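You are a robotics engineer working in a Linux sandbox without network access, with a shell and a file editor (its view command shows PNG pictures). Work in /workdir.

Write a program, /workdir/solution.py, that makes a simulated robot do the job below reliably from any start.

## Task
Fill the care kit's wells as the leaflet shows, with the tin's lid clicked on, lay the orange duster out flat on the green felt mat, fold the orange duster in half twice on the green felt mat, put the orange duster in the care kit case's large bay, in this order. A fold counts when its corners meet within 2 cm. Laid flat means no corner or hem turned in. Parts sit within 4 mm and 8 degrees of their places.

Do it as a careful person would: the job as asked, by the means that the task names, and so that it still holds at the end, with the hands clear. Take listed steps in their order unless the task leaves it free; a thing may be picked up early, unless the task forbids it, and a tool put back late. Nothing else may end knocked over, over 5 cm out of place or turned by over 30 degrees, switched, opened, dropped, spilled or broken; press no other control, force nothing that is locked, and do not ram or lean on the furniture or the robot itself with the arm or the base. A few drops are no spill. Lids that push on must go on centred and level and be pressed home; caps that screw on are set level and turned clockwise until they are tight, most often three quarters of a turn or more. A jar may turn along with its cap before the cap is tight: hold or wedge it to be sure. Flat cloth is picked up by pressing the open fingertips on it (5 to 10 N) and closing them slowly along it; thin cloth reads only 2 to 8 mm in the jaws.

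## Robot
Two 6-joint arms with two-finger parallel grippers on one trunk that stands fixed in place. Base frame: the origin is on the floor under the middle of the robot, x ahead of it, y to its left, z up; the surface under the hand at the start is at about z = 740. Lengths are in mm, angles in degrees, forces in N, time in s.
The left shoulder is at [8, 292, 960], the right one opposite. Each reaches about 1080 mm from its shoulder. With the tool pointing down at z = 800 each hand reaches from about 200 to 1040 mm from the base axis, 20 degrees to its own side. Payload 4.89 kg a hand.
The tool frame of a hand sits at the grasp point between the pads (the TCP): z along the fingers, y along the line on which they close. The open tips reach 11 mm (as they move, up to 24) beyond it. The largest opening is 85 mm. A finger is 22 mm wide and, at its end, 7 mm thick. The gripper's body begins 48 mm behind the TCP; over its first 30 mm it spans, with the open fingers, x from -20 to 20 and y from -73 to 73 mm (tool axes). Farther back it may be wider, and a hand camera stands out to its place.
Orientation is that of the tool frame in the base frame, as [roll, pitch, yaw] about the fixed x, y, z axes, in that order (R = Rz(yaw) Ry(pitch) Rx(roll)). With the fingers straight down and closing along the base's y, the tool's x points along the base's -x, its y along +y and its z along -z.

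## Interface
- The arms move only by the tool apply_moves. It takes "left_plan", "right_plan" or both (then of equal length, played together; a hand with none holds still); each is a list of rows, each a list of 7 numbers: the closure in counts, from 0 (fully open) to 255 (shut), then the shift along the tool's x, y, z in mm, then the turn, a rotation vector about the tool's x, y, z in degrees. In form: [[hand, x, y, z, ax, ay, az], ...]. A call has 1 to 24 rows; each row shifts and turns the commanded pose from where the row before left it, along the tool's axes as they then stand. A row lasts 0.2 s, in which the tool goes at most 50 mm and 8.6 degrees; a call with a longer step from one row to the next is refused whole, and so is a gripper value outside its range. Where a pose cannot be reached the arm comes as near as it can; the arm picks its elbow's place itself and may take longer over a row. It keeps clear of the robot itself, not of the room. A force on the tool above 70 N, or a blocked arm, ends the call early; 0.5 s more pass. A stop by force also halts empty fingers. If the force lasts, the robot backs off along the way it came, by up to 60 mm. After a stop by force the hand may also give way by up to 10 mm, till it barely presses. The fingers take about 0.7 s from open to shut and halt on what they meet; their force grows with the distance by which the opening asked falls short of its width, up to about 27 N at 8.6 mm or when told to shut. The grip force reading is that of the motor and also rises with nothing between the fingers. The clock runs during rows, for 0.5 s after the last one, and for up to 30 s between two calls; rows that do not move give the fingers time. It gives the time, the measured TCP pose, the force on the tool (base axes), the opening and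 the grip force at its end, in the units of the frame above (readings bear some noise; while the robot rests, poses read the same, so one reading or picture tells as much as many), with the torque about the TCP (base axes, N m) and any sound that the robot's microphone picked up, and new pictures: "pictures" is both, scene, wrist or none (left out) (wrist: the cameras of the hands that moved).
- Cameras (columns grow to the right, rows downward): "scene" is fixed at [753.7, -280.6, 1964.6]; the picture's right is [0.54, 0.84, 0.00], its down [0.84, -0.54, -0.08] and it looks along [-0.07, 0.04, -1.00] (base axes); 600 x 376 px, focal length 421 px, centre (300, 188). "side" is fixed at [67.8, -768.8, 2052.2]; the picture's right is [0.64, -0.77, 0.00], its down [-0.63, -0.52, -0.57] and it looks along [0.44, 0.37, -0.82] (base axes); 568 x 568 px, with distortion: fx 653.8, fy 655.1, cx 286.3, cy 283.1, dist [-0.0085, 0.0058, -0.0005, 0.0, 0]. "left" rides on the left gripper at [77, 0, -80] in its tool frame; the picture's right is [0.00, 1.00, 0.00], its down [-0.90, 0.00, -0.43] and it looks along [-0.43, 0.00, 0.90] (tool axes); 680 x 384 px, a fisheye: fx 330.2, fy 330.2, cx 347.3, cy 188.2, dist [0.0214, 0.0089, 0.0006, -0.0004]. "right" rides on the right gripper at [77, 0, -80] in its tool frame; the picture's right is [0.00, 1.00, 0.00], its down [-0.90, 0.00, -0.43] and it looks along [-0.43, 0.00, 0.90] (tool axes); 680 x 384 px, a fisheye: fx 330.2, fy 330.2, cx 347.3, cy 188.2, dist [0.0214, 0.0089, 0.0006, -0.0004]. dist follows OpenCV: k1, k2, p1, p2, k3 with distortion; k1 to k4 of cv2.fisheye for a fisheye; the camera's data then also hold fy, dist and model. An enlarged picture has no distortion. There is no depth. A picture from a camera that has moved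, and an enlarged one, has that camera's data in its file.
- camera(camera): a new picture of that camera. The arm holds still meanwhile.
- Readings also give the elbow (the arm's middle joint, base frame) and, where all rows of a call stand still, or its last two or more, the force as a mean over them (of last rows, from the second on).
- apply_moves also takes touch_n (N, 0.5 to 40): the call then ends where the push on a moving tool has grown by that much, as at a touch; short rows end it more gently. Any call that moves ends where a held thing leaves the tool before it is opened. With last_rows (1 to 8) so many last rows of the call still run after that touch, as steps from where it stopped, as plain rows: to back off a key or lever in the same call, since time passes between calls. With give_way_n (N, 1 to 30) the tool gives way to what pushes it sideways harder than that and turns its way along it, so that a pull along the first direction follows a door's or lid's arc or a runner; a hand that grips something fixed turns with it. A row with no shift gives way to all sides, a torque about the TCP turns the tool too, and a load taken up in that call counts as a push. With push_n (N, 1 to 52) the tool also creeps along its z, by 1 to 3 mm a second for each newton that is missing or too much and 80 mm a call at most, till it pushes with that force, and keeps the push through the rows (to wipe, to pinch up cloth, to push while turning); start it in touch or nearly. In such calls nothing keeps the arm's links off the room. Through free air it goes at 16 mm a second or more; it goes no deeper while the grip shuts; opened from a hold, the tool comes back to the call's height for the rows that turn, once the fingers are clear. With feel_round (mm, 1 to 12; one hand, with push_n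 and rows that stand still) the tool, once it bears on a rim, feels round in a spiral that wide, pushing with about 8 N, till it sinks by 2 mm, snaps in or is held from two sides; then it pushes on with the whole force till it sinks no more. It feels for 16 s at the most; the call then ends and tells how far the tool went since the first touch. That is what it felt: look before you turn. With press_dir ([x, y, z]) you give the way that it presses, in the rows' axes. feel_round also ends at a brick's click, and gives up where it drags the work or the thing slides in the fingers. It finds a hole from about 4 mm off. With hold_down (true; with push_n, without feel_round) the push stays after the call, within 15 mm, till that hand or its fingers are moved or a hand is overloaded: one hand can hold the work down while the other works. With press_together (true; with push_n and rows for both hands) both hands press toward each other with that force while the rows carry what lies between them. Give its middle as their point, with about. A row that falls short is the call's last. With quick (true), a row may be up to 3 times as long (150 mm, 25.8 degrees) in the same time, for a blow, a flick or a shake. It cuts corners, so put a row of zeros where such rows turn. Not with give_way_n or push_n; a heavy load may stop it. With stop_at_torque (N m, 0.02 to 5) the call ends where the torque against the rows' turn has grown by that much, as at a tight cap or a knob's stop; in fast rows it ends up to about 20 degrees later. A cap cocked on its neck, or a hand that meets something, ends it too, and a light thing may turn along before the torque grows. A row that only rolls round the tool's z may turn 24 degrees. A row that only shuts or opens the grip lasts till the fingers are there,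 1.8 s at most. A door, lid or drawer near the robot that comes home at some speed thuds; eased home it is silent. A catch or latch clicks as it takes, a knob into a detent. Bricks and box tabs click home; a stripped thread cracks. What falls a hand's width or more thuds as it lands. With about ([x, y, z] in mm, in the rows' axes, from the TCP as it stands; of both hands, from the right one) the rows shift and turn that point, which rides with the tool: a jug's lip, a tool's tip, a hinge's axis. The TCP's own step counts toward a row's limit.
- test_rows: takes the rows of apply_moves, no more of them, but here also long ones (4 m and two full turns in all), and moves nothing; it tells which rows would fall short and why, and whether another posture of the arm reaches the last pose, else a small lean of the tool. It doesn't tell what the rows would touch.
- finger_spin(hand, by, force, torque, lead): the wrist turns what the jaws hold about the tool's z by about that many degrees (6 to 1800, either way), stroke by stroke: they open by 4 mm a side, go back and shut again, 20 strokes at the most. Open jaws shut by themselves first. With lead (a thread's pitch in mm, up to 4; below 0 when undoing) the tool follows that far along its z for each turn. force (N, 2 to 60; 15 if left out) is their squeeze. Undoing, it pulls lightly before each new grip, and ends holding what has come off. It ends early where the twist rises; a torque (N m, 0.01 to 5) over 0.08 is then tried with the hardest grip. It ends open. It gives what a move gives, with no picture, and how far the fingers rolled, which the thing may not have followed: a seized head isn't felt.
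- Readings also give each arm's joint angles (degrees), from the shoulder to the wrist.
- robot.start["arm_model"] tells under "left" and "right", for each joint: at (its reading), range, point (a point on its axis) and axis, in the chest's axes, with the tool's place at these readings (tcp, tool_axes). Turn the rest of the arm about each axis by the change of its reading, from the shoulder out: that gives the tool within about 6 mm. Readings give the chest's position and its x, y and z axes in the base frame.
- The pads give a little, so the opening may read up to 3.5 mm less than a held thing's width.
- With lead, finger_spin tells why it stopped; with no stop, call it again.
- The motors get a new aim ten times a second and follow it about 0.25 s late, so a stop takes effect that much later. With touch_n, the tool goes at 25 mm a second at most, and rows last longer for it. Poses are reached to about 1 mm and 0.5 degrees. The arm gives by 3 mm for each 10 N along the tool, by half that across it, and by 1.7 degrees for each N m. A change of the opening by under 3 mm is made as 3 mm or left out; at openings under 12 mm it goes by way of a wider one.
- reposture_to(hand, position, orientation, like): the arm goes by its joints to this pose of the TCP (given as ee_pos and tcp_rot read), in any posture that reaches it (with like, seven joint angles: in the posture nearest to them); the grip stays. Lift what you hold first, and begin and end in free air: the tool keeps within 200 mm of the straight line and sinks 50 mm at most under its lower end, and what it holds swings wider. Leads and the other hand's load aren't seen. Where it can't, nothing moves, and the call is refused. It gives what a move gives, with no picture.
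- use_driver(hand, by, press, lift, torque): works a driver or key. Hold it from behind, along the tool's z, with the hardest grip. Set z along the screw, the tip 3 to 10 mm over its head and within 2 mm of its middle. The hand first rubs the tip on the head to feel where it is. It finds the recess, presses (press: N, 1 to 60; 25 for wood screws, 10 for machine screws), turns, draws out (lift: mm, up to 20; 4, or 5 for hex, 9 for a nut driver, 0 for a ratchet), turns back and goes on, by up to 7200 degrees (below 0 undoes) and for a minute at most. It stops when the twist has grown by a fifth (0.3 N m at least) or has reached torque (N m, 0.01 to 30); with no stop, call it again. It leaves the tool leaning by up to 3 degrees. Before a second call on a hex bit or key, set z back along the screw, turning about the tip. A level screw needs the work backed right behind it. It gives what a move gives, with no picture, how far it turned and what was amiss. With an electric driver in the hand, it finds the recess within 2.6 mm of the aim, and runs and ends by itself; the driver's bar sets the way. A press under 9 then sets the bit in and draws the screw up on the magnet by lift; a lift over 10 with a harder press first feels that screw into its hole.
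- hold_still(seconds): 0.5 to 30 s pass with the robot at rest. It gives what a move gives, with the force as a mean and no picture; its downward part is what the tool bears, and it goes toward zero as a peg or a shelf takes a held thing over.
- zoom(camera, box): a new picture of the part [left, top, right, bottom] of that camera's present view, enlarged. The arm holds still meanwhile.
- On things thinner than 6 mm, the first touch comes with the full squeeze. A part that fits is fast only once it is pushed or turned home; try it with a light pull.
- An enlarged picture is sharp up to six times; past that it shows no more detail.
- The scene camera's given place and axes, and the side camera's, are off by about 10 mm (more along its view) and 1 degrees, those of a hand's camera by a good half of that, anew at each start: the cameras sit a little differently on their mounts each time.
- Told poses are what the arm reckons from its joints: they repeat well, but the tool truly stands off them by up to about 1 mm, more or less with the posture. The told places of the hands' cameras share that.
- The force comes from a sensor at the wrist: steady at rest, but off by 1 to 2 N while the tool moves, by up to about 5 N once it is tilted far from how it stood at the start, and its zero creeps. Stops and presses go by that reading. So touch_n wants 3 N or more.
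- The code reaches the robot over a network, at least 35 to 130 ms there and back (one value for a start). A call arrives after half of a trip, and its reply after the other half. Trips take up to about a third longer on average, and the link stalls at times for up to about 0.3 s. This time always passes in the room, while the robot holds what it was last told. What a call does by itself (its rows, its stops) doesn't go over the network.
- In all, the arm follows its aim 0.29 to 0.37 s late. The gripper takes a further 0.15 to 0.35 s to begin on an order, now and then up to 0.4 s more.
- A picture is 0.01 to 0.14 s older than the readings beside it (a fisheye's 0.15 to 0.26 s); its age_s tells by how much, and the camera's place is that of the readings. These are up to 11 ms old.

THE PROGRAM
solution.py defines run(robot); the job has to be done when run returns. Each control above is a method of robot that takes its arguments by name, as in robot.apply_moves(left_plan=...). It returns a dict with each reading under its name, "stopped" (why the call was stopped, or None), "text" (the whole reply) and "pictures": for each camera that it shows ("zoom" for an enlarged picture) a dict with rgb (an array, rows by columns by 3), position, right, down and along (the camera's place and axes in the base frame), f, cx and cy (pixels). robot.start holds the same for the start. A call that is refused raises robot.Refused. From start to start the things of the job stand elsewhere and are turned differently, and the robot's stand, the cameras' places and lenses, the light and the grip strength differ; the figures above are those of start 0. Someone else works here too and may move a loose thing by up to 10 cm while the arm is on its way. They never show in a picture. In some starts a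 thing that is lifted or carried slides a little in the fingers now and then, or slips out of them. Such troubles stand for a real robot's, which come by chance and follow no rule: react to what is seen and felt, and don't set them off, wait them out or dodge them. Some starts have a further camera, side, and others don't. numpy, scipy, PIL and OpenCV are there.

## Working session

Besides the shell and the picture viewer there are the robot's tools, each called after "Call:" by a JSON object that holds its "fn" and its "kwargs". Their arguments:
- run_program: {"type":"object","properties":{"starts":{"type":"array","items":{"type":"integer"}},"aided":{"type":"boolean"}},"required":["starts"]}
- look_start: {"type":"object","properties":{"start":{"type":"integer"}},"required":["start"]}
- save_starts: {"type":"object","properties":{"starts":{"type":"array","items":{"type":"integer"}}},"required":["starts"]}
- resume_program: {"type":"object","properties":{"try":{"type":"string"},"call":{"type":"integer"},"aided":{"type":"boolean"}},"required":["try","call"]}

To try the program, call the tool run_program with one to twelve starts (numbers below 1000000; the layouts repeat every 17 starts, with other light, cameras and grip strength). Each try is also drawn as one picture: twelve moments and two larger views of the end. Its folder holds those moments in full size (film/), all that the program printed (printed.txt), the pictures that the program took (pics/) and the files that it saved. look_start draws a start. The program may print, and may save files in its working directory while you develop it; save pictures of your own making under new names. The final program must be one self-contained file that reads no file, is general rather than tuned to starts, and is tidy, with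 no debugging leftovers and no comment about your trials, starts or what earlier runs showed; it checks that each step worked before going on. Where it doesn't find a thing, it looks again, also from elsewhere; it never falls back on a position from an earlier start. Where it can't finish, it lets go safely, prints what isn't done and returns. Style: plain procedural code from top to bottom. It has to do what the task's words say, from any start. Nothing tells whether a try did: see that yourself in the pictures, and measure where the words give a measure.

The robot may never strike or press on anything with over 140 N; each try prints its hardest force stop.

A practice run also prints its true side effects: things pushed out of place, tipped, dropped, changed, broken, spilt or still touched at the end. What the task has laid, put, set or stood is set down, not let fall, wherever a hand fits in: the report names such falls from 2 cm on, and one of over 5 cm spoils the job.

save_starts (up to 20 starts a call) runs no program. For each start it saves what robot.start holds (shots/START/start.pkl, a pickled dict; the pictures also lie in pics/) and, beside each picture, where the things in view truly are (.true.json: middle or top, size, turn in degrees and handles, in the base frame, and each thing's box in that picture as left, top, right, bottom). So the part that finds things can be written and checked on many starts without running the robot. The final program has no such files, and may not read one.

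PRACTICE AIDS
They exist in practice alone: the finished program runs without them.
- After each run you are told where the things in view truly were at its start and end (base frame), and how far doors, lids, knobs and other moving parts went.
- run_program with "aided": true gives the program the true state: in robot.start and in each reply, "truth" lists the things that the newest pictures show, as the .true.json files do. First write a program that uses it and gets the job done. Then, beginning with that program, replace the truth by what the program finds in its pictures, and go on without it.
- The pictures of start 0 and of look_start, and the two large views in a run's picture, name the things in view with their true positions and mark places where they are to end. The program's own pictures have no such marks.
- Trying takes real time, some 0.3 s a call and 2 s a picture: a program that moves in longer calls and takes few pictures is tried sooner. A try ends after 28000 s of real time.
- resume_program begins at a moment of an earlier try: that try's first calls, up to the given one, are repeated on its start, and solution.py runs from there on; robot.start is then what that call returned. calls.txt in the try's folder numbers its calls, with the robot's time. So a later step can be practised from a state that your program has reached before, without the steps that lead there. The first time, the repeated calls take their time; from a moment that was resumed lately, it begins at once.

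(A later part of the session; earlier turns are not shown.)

```bash
cd /workdir/dev; cat p6_cloth.py p7_flat.py
```

```text
# ---------------------------------------------------------------- handling the duster

def pinch_pose(hand, spot, yaw, wanted=0, opening=45):
    """The pose with both fingertips on this spot, pitched as wanted or as the arm needs; None where it can't reach."""
    for pitch in sorted(range(-40, 29, 2), key=lambda pitch: abs(pitch - wanted)):
        axes = down(yaw, pitch)
        tips = at_height(spot, MAT_TOP + 2 + 11 * abs(np.sin(np.radians(pitch)))) + np.clip(pitch / 2, -6, 6) * heading(yaw)
        point = tips - tip_length(opening) * axes[:, 2]
        if slack(hand, point + 30 * UP, axes) > 12:
            return (point, axes, pitch) if clearance(tips, axes, opening, W["in the way"]) > 4 else None
    return None


def work_jaws(hands, openings, anchor=None, **options):
    """Takes the jaws through these openings. The finger that lies toward the anchor stays where it is."""
    plans = {}
    for hand in hands:
        toward = np.zeros(3) if anchor is None else vec(0, np.sign(anchor @ W["aim"][hand][1][:, 1]), 0)
        plans[hand + "_plan"] = [[counts(after), *(toward * (before - after) / 2).tolist(), 0, 0, 0]
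                                 for before, after in zip(openings, openings[1:])]
    W["reply"] = W["robot"].apply_moves(**plans, **options)
    for hand in hands:
        W["grip"][hand], W["aim"][hand] = counts(openings[-1]), pose(hand)


def lift(hands, by, **options):
    points = {hand: W["aim"][hand][0] + by * UP for hand in hands}
    glide({hand: [(point, leant(hand, point, W["aim"][hand][1], 6))] for hand, point in points.items()}, **options)
    W["aim"].update({hand: pose(hand) for hand in hands})


def touch_down(hands, depth=24):
    for hand in hands:
        shift(hand, -depth * UP, step=4, touch_n=4)


def gather(hands, opening, anchor, newtons):
    """Presses the open fingertips down and closes them slowly along the cloth. Tells whether each hand has some."""
    touch_down(hands)
    note("down", *[(W["reply"][hand + "_torque"], force(hand), pose(hand)[0][2].round(1)) for hand in hands])
    for _ in range(3):
        work_jaws(hands, (opening, opening, *np.arange(opening, 11, -6), 0, 0, 0, 0), anchor, push_n=newtons)
        if not W["reply"]["stopped"]:
            break
        note("gather stopped")
        opening = max(gap(hand) for hand in hands)
    note("gathered", *[(hand, (pose(hand)[0] - W["mat"]).round().tolist(), round(lean_of(pose(hand)[1]))) for hand in hands])
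    lift(hands, 10, step=4)
    return all(gap(hand) > 0.7 for hand in hands)


def pinch(grips, anchor=None, opening=45):
    """Pinches up the cloth's top layer, at a spot, yaw and pitch for each hand. Tells whether each hand has cloth."""
    ways = {}
    for hand, (spot, yaw, pitch) in grips.items():
        W["grip"][hand] = counts(opening)
        point, axes, _ = pinch_pose(hand, spot, yaw, pitch, opening)
        high = at_height(point, 880)
        ways[hand] = [(high, reaching(hand, high, yaw, pitch)), (point + 30 * UP, axes), (point + 12 * UP, axes)]
    return not glide(ways, step=40, within=10) and gather(grips, opening, anchor, 7)


def catch(grips, outward, opening, roll):
    """Takes all the layers at an edge, at a point, yaw and pitch for each hand. Tells whether each hand has cloth.

    The inner finger pins the cloth, and the outer one, rolled down onto the mat, sweeps the edge up against it."""
    ways = {}
    for hand, (edge, yaw, pitch) in grips.items():
        W["grip"][hand] = counts(opening)
        axes = spin(np.cross(UP, outward), roll) @ down(yaw, pitch)
        point = at_height(edge - (opening / 2 - 6) * outward, MAT_TOP + 4) - tip_length(opening) * axes[:, 2]
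        high = point + 130 * UP - 30 * heading(yaw)
        ways[hand] = [(high, leant(hand, high, axes)), (point + 50 * UP, leant(hand, point + 50 * UP, axes, 6)), (point + 13 * UP, axes)]
    return not glide(ways, within=10) and gather(grips, opening, -outward, 9)


def let_go(hands, opening=45):
    """Opens the jaws and draws the hands back off the cloth."""
    work_jaws(hands, np.linspace(0, opening, 4))
    ways = {}
    for hand in hands:
        point, axes = W["aim"][hand]
        ways[hand] = [(point - 30 * axes[:, 2] + up * UP, axes) for up in (0, 40)]
    glide(ways, step=20)
    W["aim"].update({hand: pose(hand) for hand in hands})


def pair_of_hands():
    """The point between the two hands and how far apart they are."""
    left, right = (pose(hand)[0] for hand in HANDS)
    return (left + right) / 2, np.linalg.norm((left - right)[:2])


def link_hands(yaw):
    """Notes how the hands stand in a pair across the heading yaw, so that they can be moved as one."""
    middle = pair_of_hands()[0]
    W["link"] = {hand: (spin(UP, -yaw) @ (pose(hand)[0] - middle), spin(UP, -yaw) @ pose(hand)[1]) for hand in HANDS}
    return middle


def pair_pose(hand, middle, yaw, tilt):
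    """A hand's pose in the pair when that stands across the heading yaw, the fingertips swung toward it by tilt."""
    turn = spin(heading(yaw + 90), -tilt) @ spin(UP, yaw)
    return middle + turn @ W["link"][hand][0], turn @ W["link"][hand][1]


def together(ways, **options):
    """Moves the pair of hands with its middle through the ways: a point, a yaw and a tilt each."""
    poses = {hand: [pair_pose(hand, *way) for way in ways] for hand in HANDS}
    return glide({hand: [(point, leant(hand, point, axes)) for point, axes in poses[hand]] for hand in HANDS},
                 within=25, **options)


def sweep(hand, points, yaw, pitch=0.0, **options):
    return glide({hand: [(point, reaching(hand, point, yaw, pitch)) for point in points]}, within=25, **options)


def move_duster_aside():
    """Peels the heap off the parts that it may cover, and lays it on the mat's far right quarter."""
    heap, W["in the way"] = W["duster"], obstacles()
    outside = heap[~on_mat(heap, -10)]
    covered = (outside if len(outside) > 30 else heap).mean(0)
    inset = MAT_HALF - np.abs(heap - W["mat"])[:, :2].max(1)
    depth = np.array([np.sum(np.linalg.norm(heap - cell, axis=1) < 22) for cell in heap]) / 95
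    merit = np.minimum(inset, 75) + 150 * np.minimum(depth, 0.95) - 0.3 * np.linalg.norm(heap - covered, axis=1)
    for spot in heap[np.argsort(-merit)]:
        yaws = azimuth("right", spot) + vec(0, 30, -30, 60, -60, 90)
        yaws = [yaw for yaw in yaws if pinch_pose("right", spot, yaw, 0, 62)]
        if yaws:
            break
    else:
        return
    park("left", spot)
    pinch({"right": (spot, yaws[0], 0)}, opening=50)
    sweep("right", [at_height(spot, 800), at_height(covered, 880), at_height(covered, 1090)], yaws[0], step=20)
    sweep("right", [beside_mat(-110, -40, 1090), beside_mat(-60, -40, 930), beside_mat(110, -40, 790)], yaws[0], step=35)
    set_jaws("right", 50)
    rise("right")


# ---------------------------------------------------------------- laying the duster flat

DUSTER, CELL, STEP = 270.0, 1.5, 3.0


def redness(picture):
    rgb = colours(picture)
    return (rgb[..., 0] - rgb[..., 1]) / (rgb.sum(-1) + 0.15)


def outline_of(pictures, centre):
    """The duster's outline, counter-clockwise at even steps, and how creased it is just inside each point."""
    cells = grid(centre, (255, 300), CELL)
    views = [top_view([picture], cells, redness) for picture in pictures]
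    palest, reddest = np.min([np.where(seen, value, 2) for value, seen in views], 0), np.max([value for value, _ in views], 0)
    orange = np.where(in_case(cells, 25), reddest > 0.165, (palest > np.where(on_table(cells, 4), 0.06, 0.165)) & (palest < 2))
    labels, count = ndimage.label(ndimage.binary_opening(orange & on_table(cells, -15), iterations=2))
    if not count:
        return None
    covered = ndimage.binary_fill_holes(labels == 1 + np.argmax(np.bincount(labels.ravel())[1:]))
    border = max(cv2.findContours(covered.astype(np.uint8), cv2.RETR_EXTERNAL, cv2.CHAIN_APPROX_NONE)[0], key=len)[:, 0]
    points = ndimage.gaussian_filter1d(cells[border[:, 1], border[:, 0]], 1, axis=0, mode="wrap")
    points = points if area(points) > 0 else points[::-1]
    along = np.concatenate([[0], np.cumsum(np.linalg.norm(np.diff(points, axis=0), axis=1))])
    points = np.column_stack([np.interp(np.arange(0, along[-1], STEP), along, column) for column in points.T])
    shade = [top_view([picture], cells, lambda picture: np.log(colours(picture)[..., 0] + 0.05))[0] for picture in pictures]
    inner = ndimage.binary_erosion(covered, iterations=4)
    slope = np.max([ndimage.gaussian_gradient_magnitude(one, 1) * ndimage.binary_erosion(seen, iterations=4)
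                    for one, (_, seen) in zip(shade, views)], 0)
    creased = cv2.blur(np.clip(slope / 0.02 - 0.5, 0, 1) * inner, (41, 41)) / (cv2.blur(1.0 * inner, (41, 41)) + 1e-3)
    W['dbg'] = (cells, covered, slope, inner)
    return points, sample(creased.astype(np.float32), ((points - cells[0, 0]) / CELL)[:, 1::-1])


def area(points):
    return np.cross(points, np.roll(points, -1, 0))[:, 2].sum() / 2


def view_duster():
    """Looks down on the mat with both hands. Returns the duster's outline and its creases."""
    middle, span = pair_of_hands()
    points = {hand: at_height(middle + (pose(hand)[0] - middle) * max(1, 240 / span), max(CRUISE, pose(hand)[0][2]))
              for hand in HANDS}
    glide({hand: [(point, reaching(hand, point, yaw_of(hand)))] for hand, point in points.items()}, within=25)
    W["grip"].update(left=0.0, right=0.0)
    for ahead, left in ((-125, 0), (-60, 60), (-170, -40)):
        points = {hand: beside_mat(ahead, left + SIDE[hand] * 115, 1050) for hand in HANDS}
        glide({hand: [(point, reaching(hand, point, 0))] for hand, point in points.items()}, rest=1)
        pictures = [take(hand) for hand in HANDS]
        found = outline_of(pictures, beside_mat(0, 30, MAT_TOP + 3))
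        if found is not None and area(found[0]) > 6000:
            show(pictures, *found)
            return found
    raise Unfinished("the duster isn't found")


def directions(vectors):
    return vectors / np.maximum(np.linalg.norm(vectors, axis=-1, keepdims=True), 1e-9)


def bends(outline, leg):
    """The inner angle at each point of the outline, over legs of so many steps, and the direction that halves it."""
    back, ahead = (directions(np.roll(outline, steps, 0) - outline) for steps in (leg, -leg))
    angle = np.degrees(np.arctan2(np.cross(ahead, back)[:, 2], np.sum(ahead * back, 1))) % 360
    return angle, np.cross(UP, directions(ahead - back))


def pinch_places(outline, creased):
    """For each point of the outline: how much it looks like a corner of one layer, where to pinch it, and the yaw."""
    angle, inward = bends(outline, 14)
    merit = (1 - np.minimum(creased, 0.7)) / (1 + ((angle - 90) / 26) ** 2) / (1 + ((bends(outline, 6)[0] - 95) / 35) ** 2)
    spots = outline + inward * np.clip(12 + 21 / np.tan(np.radians(angle[:, None] / 2)), 12, 46)
    return merit, spots, np.degrees(np.arctan2(inward[:, 1], inward[:, 0]))


def hindrance(spots):
    """What speaks against pinching at these spots: the mat's edge, the table's, the case, or a miss there before."""
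    missed = sum(np.linalg.norm((spots - miss)[..., :2], axis=-1) < 25 for miss in W["missed"])
    return -0.3 * ~on_mat(spots, -5) - 5 * ~on_table(spots, 24) - 5 * in_case(spots, 35) - missed


def reachable_yaw(hand, spot, yaw, later=0.0):
    """The yaw nearest to this one, either way round, at which the hand can pinch here and later turn by so much."""
    middle = azimuth(hand, spot)
    for change in (0, 180, -180, 15, -15, 30, -30):
        turned = middle + wrap(yaw - middle) + change
        if max(abs(turned - middle), abs(turned + later - middle)) < 160 and pinch_pose(hand, spot, turned):
            return turned
    return None


def pair_grips(spots, yaw, pitch=0):
    """The grips of two hands at these spots, closing along the heading yaw; None where the arms can't take them.

    Where there is room, the right hand's camera is turned toward the left hand, away from the case."""
    for sides in ((1, 1), (1, -1)):
        grips, room = {}, np.linalg.norm(spots[0] - spots[1]) - 70 * (sides[1] > 0)
        for hand, spot, side in zip(HANDS, spots, sides):
            grips[hand] = (spot, yaw - 90 * side, pitch * side * SIDE[hand])
            found = pinch_pose(hand, *grips[hand])
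            if found is None or abs(grips[hand][1] - azimuth(hand, found[0])) > 168:
                room = -999
                break
            room += 200 * np.sin(np.radians(found[2])) * side * SIDE[hand]
        if room > 150:
            return grips
    return None


def best_hem(outline, creased):
    """The straight stretch of the outline that is most like a whole hem: its merit, its inward direction and the grips."""
    corners, count, choices = pinch_places(outline, creased)[0], len(outline), []
    inner = np.tan(np.radians(np.clip(bends(outline, 14)[0], 45, 89.9)))
    inset = np.round(np.clip(13 + 45 / inner, 13, 42) / STEP).astype(int)
    for steps in range(48, min(104, count // 2)):
        indices = (np.arange(count)[:, None] + np.arange(steps + 1)) % count
        first, last = indices[:, 0], indices[:, -1]
        chord = outline[last] - outline
        astray = np.abs(np.cross(directions(chord)[:, None], outline[indices] - outline[:, None])[..., 2]).max(1)
        inward = np.cross(UP, directions(outline[indices[:, -9]] - outline[indices[:, 8]]))
        spots = outline[np.column_stack([first + inset, last - inset[last]]) % count] + 31 * inward[:, None]
        merit = (corners + corners[last] - astray / 50 - creased[indices].mean(1) + hindrance(spots).sum(1)
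                 - np.minimum(np.abs(np.linalg.norm(chord, axis=1) - 266) / 90, 0.6))
        fit = np.linalg.norm(spots[:, 1] - spots[:, 0], axis=1) > 90
        choices += [(merit[index], inward[index], spots[index]) for index in np.flatnonzero(fit)]
    for merit, inward, spots in sorted(choices, key=lambda choice: -choice[0])[:800]:
        for ordered in (spots, spots[::-1]):
            line = ordered[0] - ordered[1]
            yaw = wrap(bearing(line) - 90)
            grips = abs(yaw) < 97 and pair_grips(ordered, yaw, 12 * (np.linalg.norm(line) < 160))
            if grips:
                return merit, inward, grips
    return -9, None, None


def over_mat(*ways):
    return [(beside_mat(ahead, 35, z), 0, 0) for ahead, z in ways]


def bring_back(hands):
    """Draws the duster onto the mat and lets it go there, after a move that was cut short."""
    note("BRING BACK")
    lift(hands, 1060 - W["aim"][hands[0]][0][2])
    for ahead, z in ((-150, 1060), (60, 790)):
        points = {hand: beside_mat(ahead, 35 + 80 * SIDE[hand] * (len(hands) - 1), z) for hand in hands}
        glide({hand: [(point, reaching(hand, point, yaw_of(hand)))] for hand, point in points.items()}, within=25)
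    let_go(hands)


def lay_by_hem(inward, grips):
    """Lifts the duster by a hem, pulls that taut, and draws each face over the mat in turn, which opens the other hem.

    Then it lets the held hem hang over the table's edge and slides the duster in, which opens that one too."""
    if not pinch(grips, inward):
        W["missed"] += [grip[0] for grip in grips.values()]
        return let_go(HANDS)
    yaw, span = grips["left"][1] + 90, pair_of_hands()[1]
    middle = at_height(link_hands(yaw), 860) + 40 * inward
    ways = [(middle, yaw, 0), (at_height((middle + beside_mat(-100, 35, 0)) / 2, 1020), 0.7 * yaw, 0), *over_mat((-110, 1060))]
    if together(ways, step=35):
        return bring_back(HANDS)
    glide({hand: [(W["aim"][hand][0] + SIDE[hand] * vec(0, 330 - span, 0) / 2, W["aim"][hand][1])] for hand in HANDS},
          step=4, touch_n=3.5)
    taut = pair_of_hands()[1] - 6
    W["link"] = {hand: (vec(0, SIDE[hand] * taut / 2, 0), W["link"][hand][1]) for hand in HANDS}
    note("stretch", yaw, inward @ heading(yaw), span, taut)
    for ways in (over_mat((-265, 1060), (-265, 880)), over_mat((-200, 870), (100, 880), (170, 960), (180, 1040), (180, 1040)),
                 over_mat((-50, 810), (-200, 785), (-255, 770))):
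        if together(ways, step=35):
            return bring_back(HANDS)
    let_go(HANDS)
    outline = view_duster()[0]
    slide(outline, vec(W["mat"][0] + 95 - np.percentile(outline[:, 0], 85), 0, 0))


def slide(outline, travel):
    """Presses on the duster's two leading corners and slides it along the mat."""
    course = 90 * np.round(bearing(travel) / 90)
    outward = [heading(course + turn) for turn in (45, -45)]
    spots = [outline[np.argmax(outline @ way)] - 30 * way for way in outward]
    line = spots[0] - spots[1]
    if np.linalg.norm(line) < 130:
        return
    poses = {}
    for hand, spot in zip(HANDS, spots if line @ (-0.5, 1, 0) > 0 else spots[::-1]):
        W["grip"][hand] = counts(12)
        axes = max((leant(hand, at_height(end, 775), down(0), 32) for end in (spot, spot + travel)), key=lean_of)
        point = at_height(spot, MAT_TOP + 2 + 11 * np.sin(np.radians(lean_of(axes)))) - tip_length(12) * axes[:, 2]
        poses[hand] = [(point + up * UP, axes) for up in (90, 14)]
    if not glide(poses, within=10):
        touch_down(HANDS)
        glide({hand: [W["aim"][hand], (W["aim"][hand][0] + travel, W["aim"][hand][1])] for hand in HANDS}, step=10, push_n=5)
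        note("slid", travel, force("left"), force("right"), pose("left")[0] - W["mat"], pose("right")[0] - W["mat"])
    lift(HANDS, 70, step=25)


def lay_by_corner(outline, creased):
    """Lifts the duster by its likeliest corner, so that it falls out of its folds, and draws it over the mat."""
    merits, spots, yaws = pinch_places(outline, creased)
    ways = [beside_mat(*way) for way in ((-265, 170, 1110), (-265, 170, 830), (-190, 125, 795), (55, -25, 785), (65, -30, 770))]
    hands = HANDS if np.linalg.norm((ways[0] - W["base"]["left"])[:2]) < 400 else HANDS[::-1]
    for index, hand in itertools.product(np.argsort(-merits - hindrance(spots)), hands):
        spot, yaw = spots[index], reachable_yaw(hand, spots[index], yaws[index])
        if yaw is not None:
            break
    note("corner", hand, merits[index])
    park(other(hand), spot)
    if not pinch({hand: (spot, yaw, 0)}):
        W["missed"].append(spot)
        return let_go([hand])
    inward, middle = heading(yaws[index]), azimuth(hand, W["mat"])
    course = middle + np.clip(wrap(-30 + yaw - yaws[index] - middle), -140, 140)
    if (sweep(hand, [at_height(spot + 30 * inward, 880), at_height(spot + 40 * inward, 1110)], yaw, step=35)
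            or sweep(hand, ways[:1], course, rest=2) or sweep(hand, ways[1:], course, step=35)):
        return bring_back([hand])
    let_go([hand])


def fit_corners(outline):
    """The corners of the four-sided figure that fits the outline, and how far the outline strays from it."""
    box = cv2.boxPoints(cv2.minAreaRect(outline[:, :2].astype(np.float32)))
    corners = np.column_stack([box, np.full(4, outline[0, 2])])
    corners = corners if area(corners) > 0 else corners[::-1]
    for _ in range(3):
        sides = directions(np.roll(corners, -1, 0) - corners)
        offsets = np.cross(sides[:, None], outline - corners[:, None])[..., 2]
        lines = []
        for side in range(4):
            own = outline[np.abs(offsets).argmin(0) == side, :2]
            if len(own) < 5:
                return corners, 99.0
            dx, dy, x, y = cv2.fitLine(own.astype(np.float32), cv2.DIST_HUBER, 2, 0.01, 0.01).ravel()
            lines.append(np.cross((x, y, 1), (x + dx, y + dy, 1)))
        crossings = np.cross(np.roll(lines, 1, 0), lines)
        corners[:, :2] = crossings[:, :2] / (crossings[:, 2:] + 1e-9)
    missing = np.linalg.norm(outline - corners[:, None], axis=2).min(1)
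    return corners, max(np.abs(offsets).min(0).max(), missing.max())


def side_lengths(corners):
    return np.linalg.norm(np.roll(corners, -1, 0) - corners, axis=1)


def measure_duster():
    """The duster's corners, its sides from the shortest to the longest, and how far it is from four-sided."""
    corners, astray = fit_corners(view_duster()[0])
    note("measured", np.sort(side_lengths(corners)), astray)
    return corners, np.sort(side_lengths(corners)), astray


def lay_flat():
    """Works the duster till it lies open on the mat. Returns its corners."""
    W["missed"], W["in the way"], shares = [], obstacles(), []
    for _ in range(ROUNDS):
        outline, creased = view_duster()
        corners, astray = fit_corners(outline)
        share, missed = area(outline) / DUSTER ** 2, len(W["missed"])
        note("flat?", share, side_lengths(corners), astray)
        if astray < 11 and side_lengths(corners).min() > DUSTER - 14:
            if on_mat(corners, 2).all():
                return corners
            slide(outline, (beside_mat(-35, 25, 0) - corners.mean(0)) * (1, 1, 0))
            continue
        merit, inward, grips = best_hem(outline, creased)
        note("hem", merit)
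        stuck = len(shares) > 2 and share < min(max(shares[:-2]) + 0.03, 0.6)
        if share > 0.3 and merit > -0.9 and not stuck and (shares or share > 0.45):
            lay_by_hem(inward, grips)
            shares.append(share)
        else:
            lay_by_corner(outline, creased)
            shares = [0.0]
        W["missed"] = W["missed"] if len(W["missed"]) > missed else []
    view_duster()
    raise Unfinished("the duster doesn't come to lie flat")
```

```bash
cd /workdir/dev; cat p8_fold.py p9_main.py dbg.py f1.py z9.py build.sh
```

```text
# ---------------------------------------------------------------- folding the duster and putting it away

def side_toward(corners, course):
    """The middle of the side that faces this heading, its outward direction, and the middle of the side across from it."""
    middles = (corners + np.roll(corners, -1, 0)) / 2
    side = np.argmax(middles @ heading(course))
    return middles[side], unit(np.cross(corners[(side + 1) % 4] - corners[side], UP)), middles[side - 2]


def lay_halves(middle, yaw, fold, course):
    """Lifts the duster by the line that the hands hold, and lays the two hanging halves down on each other.

    They end with their fold at this point, and stretch from there toward the heading course."""
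    def stage(back, z, tilt):
        return at_height(fold + back * heading(course), z), course, tilt

    if together([(at_height(middle, 800), yaw, 0), (at_height(middle, 915), yaw, 0), stage(160, 912, 15)], step=20, turn=6, rest=4):
        return bring_back(HANDS)
    note("hang", take("right")); note("hang", take("left")); cl()
    if together([stage(155, 872, 20), stage(40, 785, 35), stage(0, 773, 35)], step=15, rest=1):
        return bring_back(HANDS)
    let_go(HANDS, 20)


def fold_first(corners, lip):
    """Folds the duster in half, so that the lower layer's hem shows by the width lip."""
    for course in (90, 130, 50):
        left, _, right = side_toward(corners, course)
        yaw = bearing(left - right) - 90
        grips = pair_grips([end + lip / 2 * heading(yaw) + inset * heading(yaw + 90) for end, inset in ((left, -14), (right, 14))], yaw)
        if grips:
            break
    if not grips or not pinch(grips):
        return let_go(HANDS)
    lay_halves(link_hands(yaw), yaw, beside_mat(-132, 10, 0), -15)


def tips_on(spot, axes, up=0.0):
    """The pose with the middle of the fingertips, 45 mm apart, over this spot of the doubled duster."""
    return at_height(spot, MAT_TOP + 2 + up + 11 * abs(axes[2, 0])) - tip_length(45) * axes[:, 2], axes


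def fold_second(corners, course, lip, rock):
    """Folds the doubled duster in half.

    A pinch takes only the layer that the fingertips touch. So one hand first slides the upper hem back a little,
    and rocks its fingertips down onto the lower one."""
    hem, outward, crease = side_toward(corners, course)
    far = "right" if course < 0 else "left"
    near, yaw = other(far), bearing(outward) - 90 * SIDE[far]
    start = {far: tips_on(hem + 3 * outward, down(bearing(-outward))), near: tips_on(crease + 15 * outward, down(bearing(outward), 16))}
    W["grip"].update(left=counts(45), right=counts(45))
    ways = {hand: [(point + up * UP + aside * SIDE[hand] * heading(yaw + 90), axes) for up, aside in ((130, 20), (50, 0), (12, 0))]
            for hand, (point, axes) in start.items()}
    if glide({hand: [(point, leant(hand, point, axes, 6)) for point, axes in way] for hand, way in ways.items()}, within=10):
        return let_go(HANDS)
    touch_down(HANDS)
    note("touched", crop(far)); cl()
    point, axes = W["aim"][far]
    slid = point - lip * outward
    rocked = spin(np.cross(UP, outward), rock) @ axes
    glide({far: [(point, axes), (slid, axes)], near: [W["aim"][near]] * 2}, step=3, push_n=6)
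    note("slid", crop(far), pose(far)[0] - point); cl()
    pivot = W["aim"][far][0] + tip_length(45) * axes[:, 2] + 4 * outward
    glide({far: [(pivot + rocked @ axes.T @ (W["aim"][far][0] - pivot), rocked)], near: [W["aim"][near]]}, turn=3, rest=1, push_n=6)
    note("rocked", crop(far), pose(far)[0] - point); cl()
    work_jaws(HANDS, (45, 45, *np.arange(45, 11, -6), 0, 0, 0, 0), None, push_n=7)
    note("shut", crop(far)); cl()
    lift(HANDS, 10, step=4)
    note("caught", crop(far)); cl()
    lay_halves(link_hands(yaw), yaw, beside_mat(-140, 30, 0), -10 * SIDE[far])


def put_in_bay(corners):
    """Takes the folded duster by its last fold, and lays it into the large bay."""
    edge, outward, _ = side_toward(corners, 0)
    bay = case_point(*BAY[:2], FLOOR)
    course = min(W["case"][3] + vec(0, 180), key=lambda course: heading(course) @ (bay - W["base"]["right"]))
    last = nearest_yaw("right", bay, W["case"][3] - 90, 360)
    last = last if abs(last - azimuth("right", bay)) < 155 else nearest_yaw("right", bay, last)
    first = min(bearing(outward) + vec(-90, 90), key=lambda yaw: abs(yaw - last))

    def stage(tips, yaw, tilt=0):
        axes = leant("right", tips + tip_length(0) * UP, spin(heading(course + 90), tilt) @ down(yaw))
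        return tips - tip_length(0) * axes[:, 2], axes

    def lay(*ways):
        return {"right": [stage(bay + ahead * heading(course) + up * UP, last, tilt) for ahead, up, tilt in ways]}

    park("left")
    if not catch({"right": (edge, first, 0)}, outward, 22, 0):
        return let_go(["right"], 24)
    peel = [stage(edge - inward * outward + up * UP, first) for inward, up in ((40, 45), (105, 115), (105, 230))]
    if glide({"right": peel}, step=15) or glide(lay((-66, 230, 0), (-66, 140, 0)), step=25, rest=3):
        return bring_back(["right"])
    note("over bay", take("right")); cl()
    glide(lay((-52, 105, 10), (0, 55, 25), (50, 24, 30), (56, 16, 30)), step=12, rest=1)
    note("in bay", take("right")); cl()
    let_go(["right"], 20)


def duster_at_case():
    """The outline of what lies of the duster in or about the case, or None."""
    bay = case_point(*BAY[:2], FLOOR + 6)
    rise("right", 960)
    seen = outline_of([look("right", at_height(bay, 960), azimuth("right", bay) + turn) for turn in (-40, 40)], bay)
    note("bay", take("right")); cl("end")
    return seen[0] if seen and area(seen[0]) > 3000 else None


def lies_in_bay(outline):
    """Whether this is the outline of the folded duster, spread out and wholly within the bay's walls."""
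    local = ((outline - W["case"][:3]) @ spin(UP, W["case"][3]))[:, :2] - BAY[:2]
    note("in bay?", np.abs(local).max(0) - BAY[2:], np.ptp(local, axis=0), area(outline) / 135 ** 2)
    return (np.abs(local) < vec(*BAY[2:]) + 8).all() and np.ptp(local, axis=0).min() > 110


def take_back(outline):
    """Brings a duster that has come down badly in or about the case back to the mat."""
    cells = grid(outline.mean(0), 150, 10.0).reshape(-1, 3)
    depths = np.array([cv2.pointPolygonTest(np.float32(outline[:, :2]), tuple(cell[:2]), True) for cell in cells])
    for index, turn in itertools.product(np.argsort(-depths)[:np.sum(depths > 12)], (0, 90)):
        spot, yaw = cells[index], nearest_yaw("right", cells[index], W["case"][3] + turn)
        if grounded(spot)[2] < TABLE + FLOOR + 4 and pinch_pose("right", spot, yaw):
            pinch({"right": (spot, yaw, 0)})
            return bring_back(["right"])


def fold_and_stow():
    """Lays the duster flat, folds it twice and puts it away. What comes out badly is opened and done again."""
    for _ in range(TRIES):
        fold_first(lay_flat())
        corners, sides, astray = measure_duster()
        if astray > 11 or sides[0] < 128 or sides[1] > 146 or sides[2] < 260 or sides[3] > 286:
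            continue
        fold_second(corners)
        rise("right")
        if not fit_case(look_into_case(0)):
            find_case()
        corners, sides, astray = measure_duster()
        if astray > 11 or sides[0] < 125 or sides[3] > 152:
            continue
        put_in_bay(corners)
        outline = duster_at_case()
        if outline is not None and lies_in_bay(outline):
            return
        if outline is not None:
            take_back(outline)
    raise Unfinished("the duster doesn't get folded and put away")


# ---------------------------------------------------------------- the job

def find_things(robot):
    """Finds the mat and the case, and fits the hand cameras' mounts to them."""
    find_mat(robot)
    park("right")
    calibrate("left")
    park("left")
    pictures = calibrate("right")
    find_case()
    sights = [("mat", picture) for picture in pictures] + [("case", look_into_case(turn)) for turn in (0, -90, 90)]
    fit_outlines(sights, (7, 4, 2, 2), remount=True)


# ---- debug helpers
import time, pickle, json
from PIL import Image
T0=time.time()
LOG=open('log.txt','w')
def log(*a): print(*a,file=LOG,flush=True)
class Spy:
    def __init__(s,robot): s.r=robot; s.start=robot.start; s.Refused=robot.Refused; s.n=0; keep(robot.start)
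    def __getattr__(s,name):
        f=getattr(s.r,name)
        def g(**k):
            r=f(**k); s.n+=1; keep(r); return r
        return g
def truth(name): return W['truth'][name]
def keep(r):
    for t in r.get('truth') or []: W.setdefault('truth',{})[t['name']]=t
def dbegin(robot):
    if 'arm_model' not in robot.start: robot.start['arm_model']=pickle.load(open('/workdir/shots/0/start.pkl','rb'))['arm_model']
    begin(Spy(robot))
    W['wide']={c:dict(p,camera=c) for c,p in robot.start['pictures'].items() if c not in HANDS and c!='zoom'}
def save(tag,im):
    W['nsave']=W.get('nsave',0)+1
    Image.fromarray(im).save(f"d{W['nsave']:02d}_{tag}.png")
def enlarge(camera, centre, half):
    whole = W["wide"][camera]
    pixels = project(whole, grid(centre, half, 2 * half).reshape(-1, 3))
    rows, columns = whole["rgb"].shape[:2]
    low, high = np.maximum(pixels.min(0), 0), np.minimum(pixels.max(0), (columns, rows))
    return take(camera, [*low, *high])
def snap(cam,tag,box=None):
    p=take(cam,box); save(tag,p['rgb']); return p
def topview(tag,cam='scene',half=260):
    c=np.array(truth('green felt mat')['top'])
    p=enlarge(cam,c,half)
    if cam!='scene': save(tag,p['rgb']); return p
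    im=sample(p['rgb'],project(p,grid(c,half,1.25)))[::-1,::-1].copy()
    t=truth('orange duster')
    for i,k in enumerate(t['own_corners']):
        q=on_level(p,project(p,k),c[2])
        u,v=(half-(q[1]-c[1]))/1.25,(half-(q[0]-c[0]))/1.25
        cv2.putText(im,str(i),(int(u)-4,int(v)+4),0,0.4,(0,0,255),1)
    save(tag,im); return p
def st(tag=''):
    r=W['reply']
    log(f"[{time.time()-T0:.0f}s/{r['clock']} #{W['robot'].n}] {tag}", (r['stopped'] or '')[:60], *[f"{h[0]}: {np.round(pose(h)[0],1)} gap {gap(h)} F {force(h)}" for h in HANDS])
def cl(tag=''):
    t=truth('orange duster'); c=np.array(t['own_corners'])
    log('   cloth',tag,c.astype(int).tolist(),'open',t['lies_open'],'top',t['top_z'],'sides',np.round(np.linalg.norm(c-np.roll(c,-1,0),axis=1)))
    return c
FULL=dict(tin='beeswax tin',lid='beeswax tin lid',brush='buffing brush',slicker='edge slicker',eraser='suede eraser',dauber='wool dauber',dye='leather dye bottle',oil='leather oil bottle')
np.set_printoptions(suppress=True,linewidth=200,precision=1)
def note(tag,*a):
    o=[]
    for x in a:
        if isinstance(x,dict): save(tag.replace(' ','')+('_'+a[0][:8] if isinstance(a[0],str) else ''),x['rgb']); W.setdefault('keep',[]).append((tag,str(a[0])[:9],{k:v for k,v in x.items() if k not in('likeness','evidence','fingers')},{k:W.get(k) for k in('case','hold','mount','gain','mat')},list(W['filled']),pose(x['camera']) if x['camera'] in HANDS else None))
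        elif isinstance(x,np.ndarray) and x.ndim==3 and x.dtype==np.uint8: save(tag.replace(' ',''),x)
        else: o.append(round(float(x),2) if isinstance(x,(float,np.floating)) else x)
    r=W['reply']; t=W.get('truth',{}).get(FULL.get(a[0]) if a and isinstance(a[0],str) else None)
    log(f"[{time.time()-T0:.0f}/{r['clock']:.0f} #{W['robot'].n}]",tag,*o,'|',(r['stopped'] or '')[:50],'| gap',gap('left'),gap('right'),*(['| true',t['centre'],t['yaw'],t['tilt']] if t and tag in('survey','inspect','hover','filled','hold','close','LOST','fallen','picked fallen') else []))
def show(pictures,outline,creased):
    cells,covered,slope,inner=W['dbg']
    im=top_view(pictures,cells,lambda p:p['rgb'][...,0])[0]
    rgb=np.dstack([top_view(pictures,cells,lambda p:colours(p)[...,k])[0] for k in range(3)])
    im=np.clip(rgb*255,0,255).astype(np.uint8).copy()
    def px(p): q=(np.array(p,float)-cells[0,0])/CELL; return (int(round(q[1])),int(round(q[0])))
    W.setdefault('missed',[]); m=pinch_places(outline,creased)[0]
    hm,side,grips=best_hem(outline,creased)
    for spot,yaw,_ in (grips or {}).values(): cv2.line(im,px(spot+22*heading(yaw+90)),px(spot-22*heading(yaw+90)),(0,255,255),2)
    for p,c in zip(outline,creased): cv2.circle(im,px(p),0,(255,255,255))
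    t=W.get('truth',{}).get('orange duster')
    if t:
        for k in t['own_corners']: cv2.circle(im,px(k),3,(0,0,255),1)
    im=im[::-1,::-1].copy()
    for i in range(len(m)):
        if m[i]>0.15 and m[i]>=m[np.arange(i-8,i+9)%len(m)].max():
            u,v=px(outline[i]); cv2.putText(im,f'{m[i]:.1f}',(im.shape[1]-u,im.shape[0]-v),0,0.45,(255,255,0),1)
    if t: cv2.putText(im,f"{t['lies_open']} a{area(outline)/270**2:.2f} h{hm:.1f} e{fit_corners(outline)[1]:.0f}",(5,330),0,0.6,(255,255,255),2)
    if W.get('offline'): return im
    save('top',im)
    W.setdefault('views',[]).append(dict(pictures=[{k:v for k,v in p.items() if k not in('likeness','evidence','fingers')} for p in pictures],truth=t,W={k:W.get(k) for k in('case','mount','gain','mat')}))
    pickle.dump(W['views'],open('views.pkl','wb'))
    if t: cl()
def cl(tag=''):
    t=truth('orange duster'); c=np.array(t['own_corners'])
    log('   cloth',tag,(c-W['mat']).astype(int).tolist(),'open',t['lies_open'],'top',t['top_z']-742,'sides',np.round(np.linalg.norm(c-np.roll(c,-1,0),axis=1)),'diag',np.round(np.linalg.norm(c[:2]-c[2:],axis=1)))
    return c
def crop(h): return take(h,[190,110,500,340])
ROUNDS=9; TRIES=2
def run(robot):
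    dbegin(robot); log('wall',time.strftime('%X'))
    try:
        find_things(robot)
        for name in SHAPES: fill(name)
        log('KIT DONE',time.strftime('%X'), W['robot'].n, W['reply']['clock'])
        pickle.dump({k:v for k,v in W.items() if k in('mount','gain','case','filled','parts','clicks','tin','mat','mat place')},open('state.pkl','wb'))
        fold_and_stow()
        log('ALL DONE')
    except Unfinished as e: log('UNFINISHED',e)
    except Exception:
        import traceback; log(traceback.format_exc())
    finally: pickle.dump(W.get('keep'),open('keep.pkl','wb'))
    log('wall',time.strftime('%X'))
ROUNDS=9; TRIES=1; FROM='020_start2'
import os
def variant():
    for k in range(100):
        try:
            os.mkdir(f'/workdir/dev/var/{k}'); return k
        except FileExistsError: pass
VARIANTS=[(19,11)]
def run(robot):
    dbegin(robot); log('wall',time.strftime('%X'))
    try:
        W.update(pickle.load(open(f'/workdir/runs/{FROM}/views.pkl','rb'))[-1]['W']); W['missed']=[]; W['mat place']=vec(*W['mat'],0)
        v=VARIANTS[variant()]; log(v)
        fold_second(measure_duster()[0],20,*v)
        corners=measure_duster()[0]
    except Exception:
        import traceback; log(traceback.format_exc())
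    log('wall',time.strftime('%X'))
#!/bin/bash
# usage: build.sh main.py [more]  -> solution.py with debug helpers
cd /workdir/dev
cat p[0-9]*.py dbg.py "$@" > ../solution.py
python3 -m py_compile ../solution.py
```

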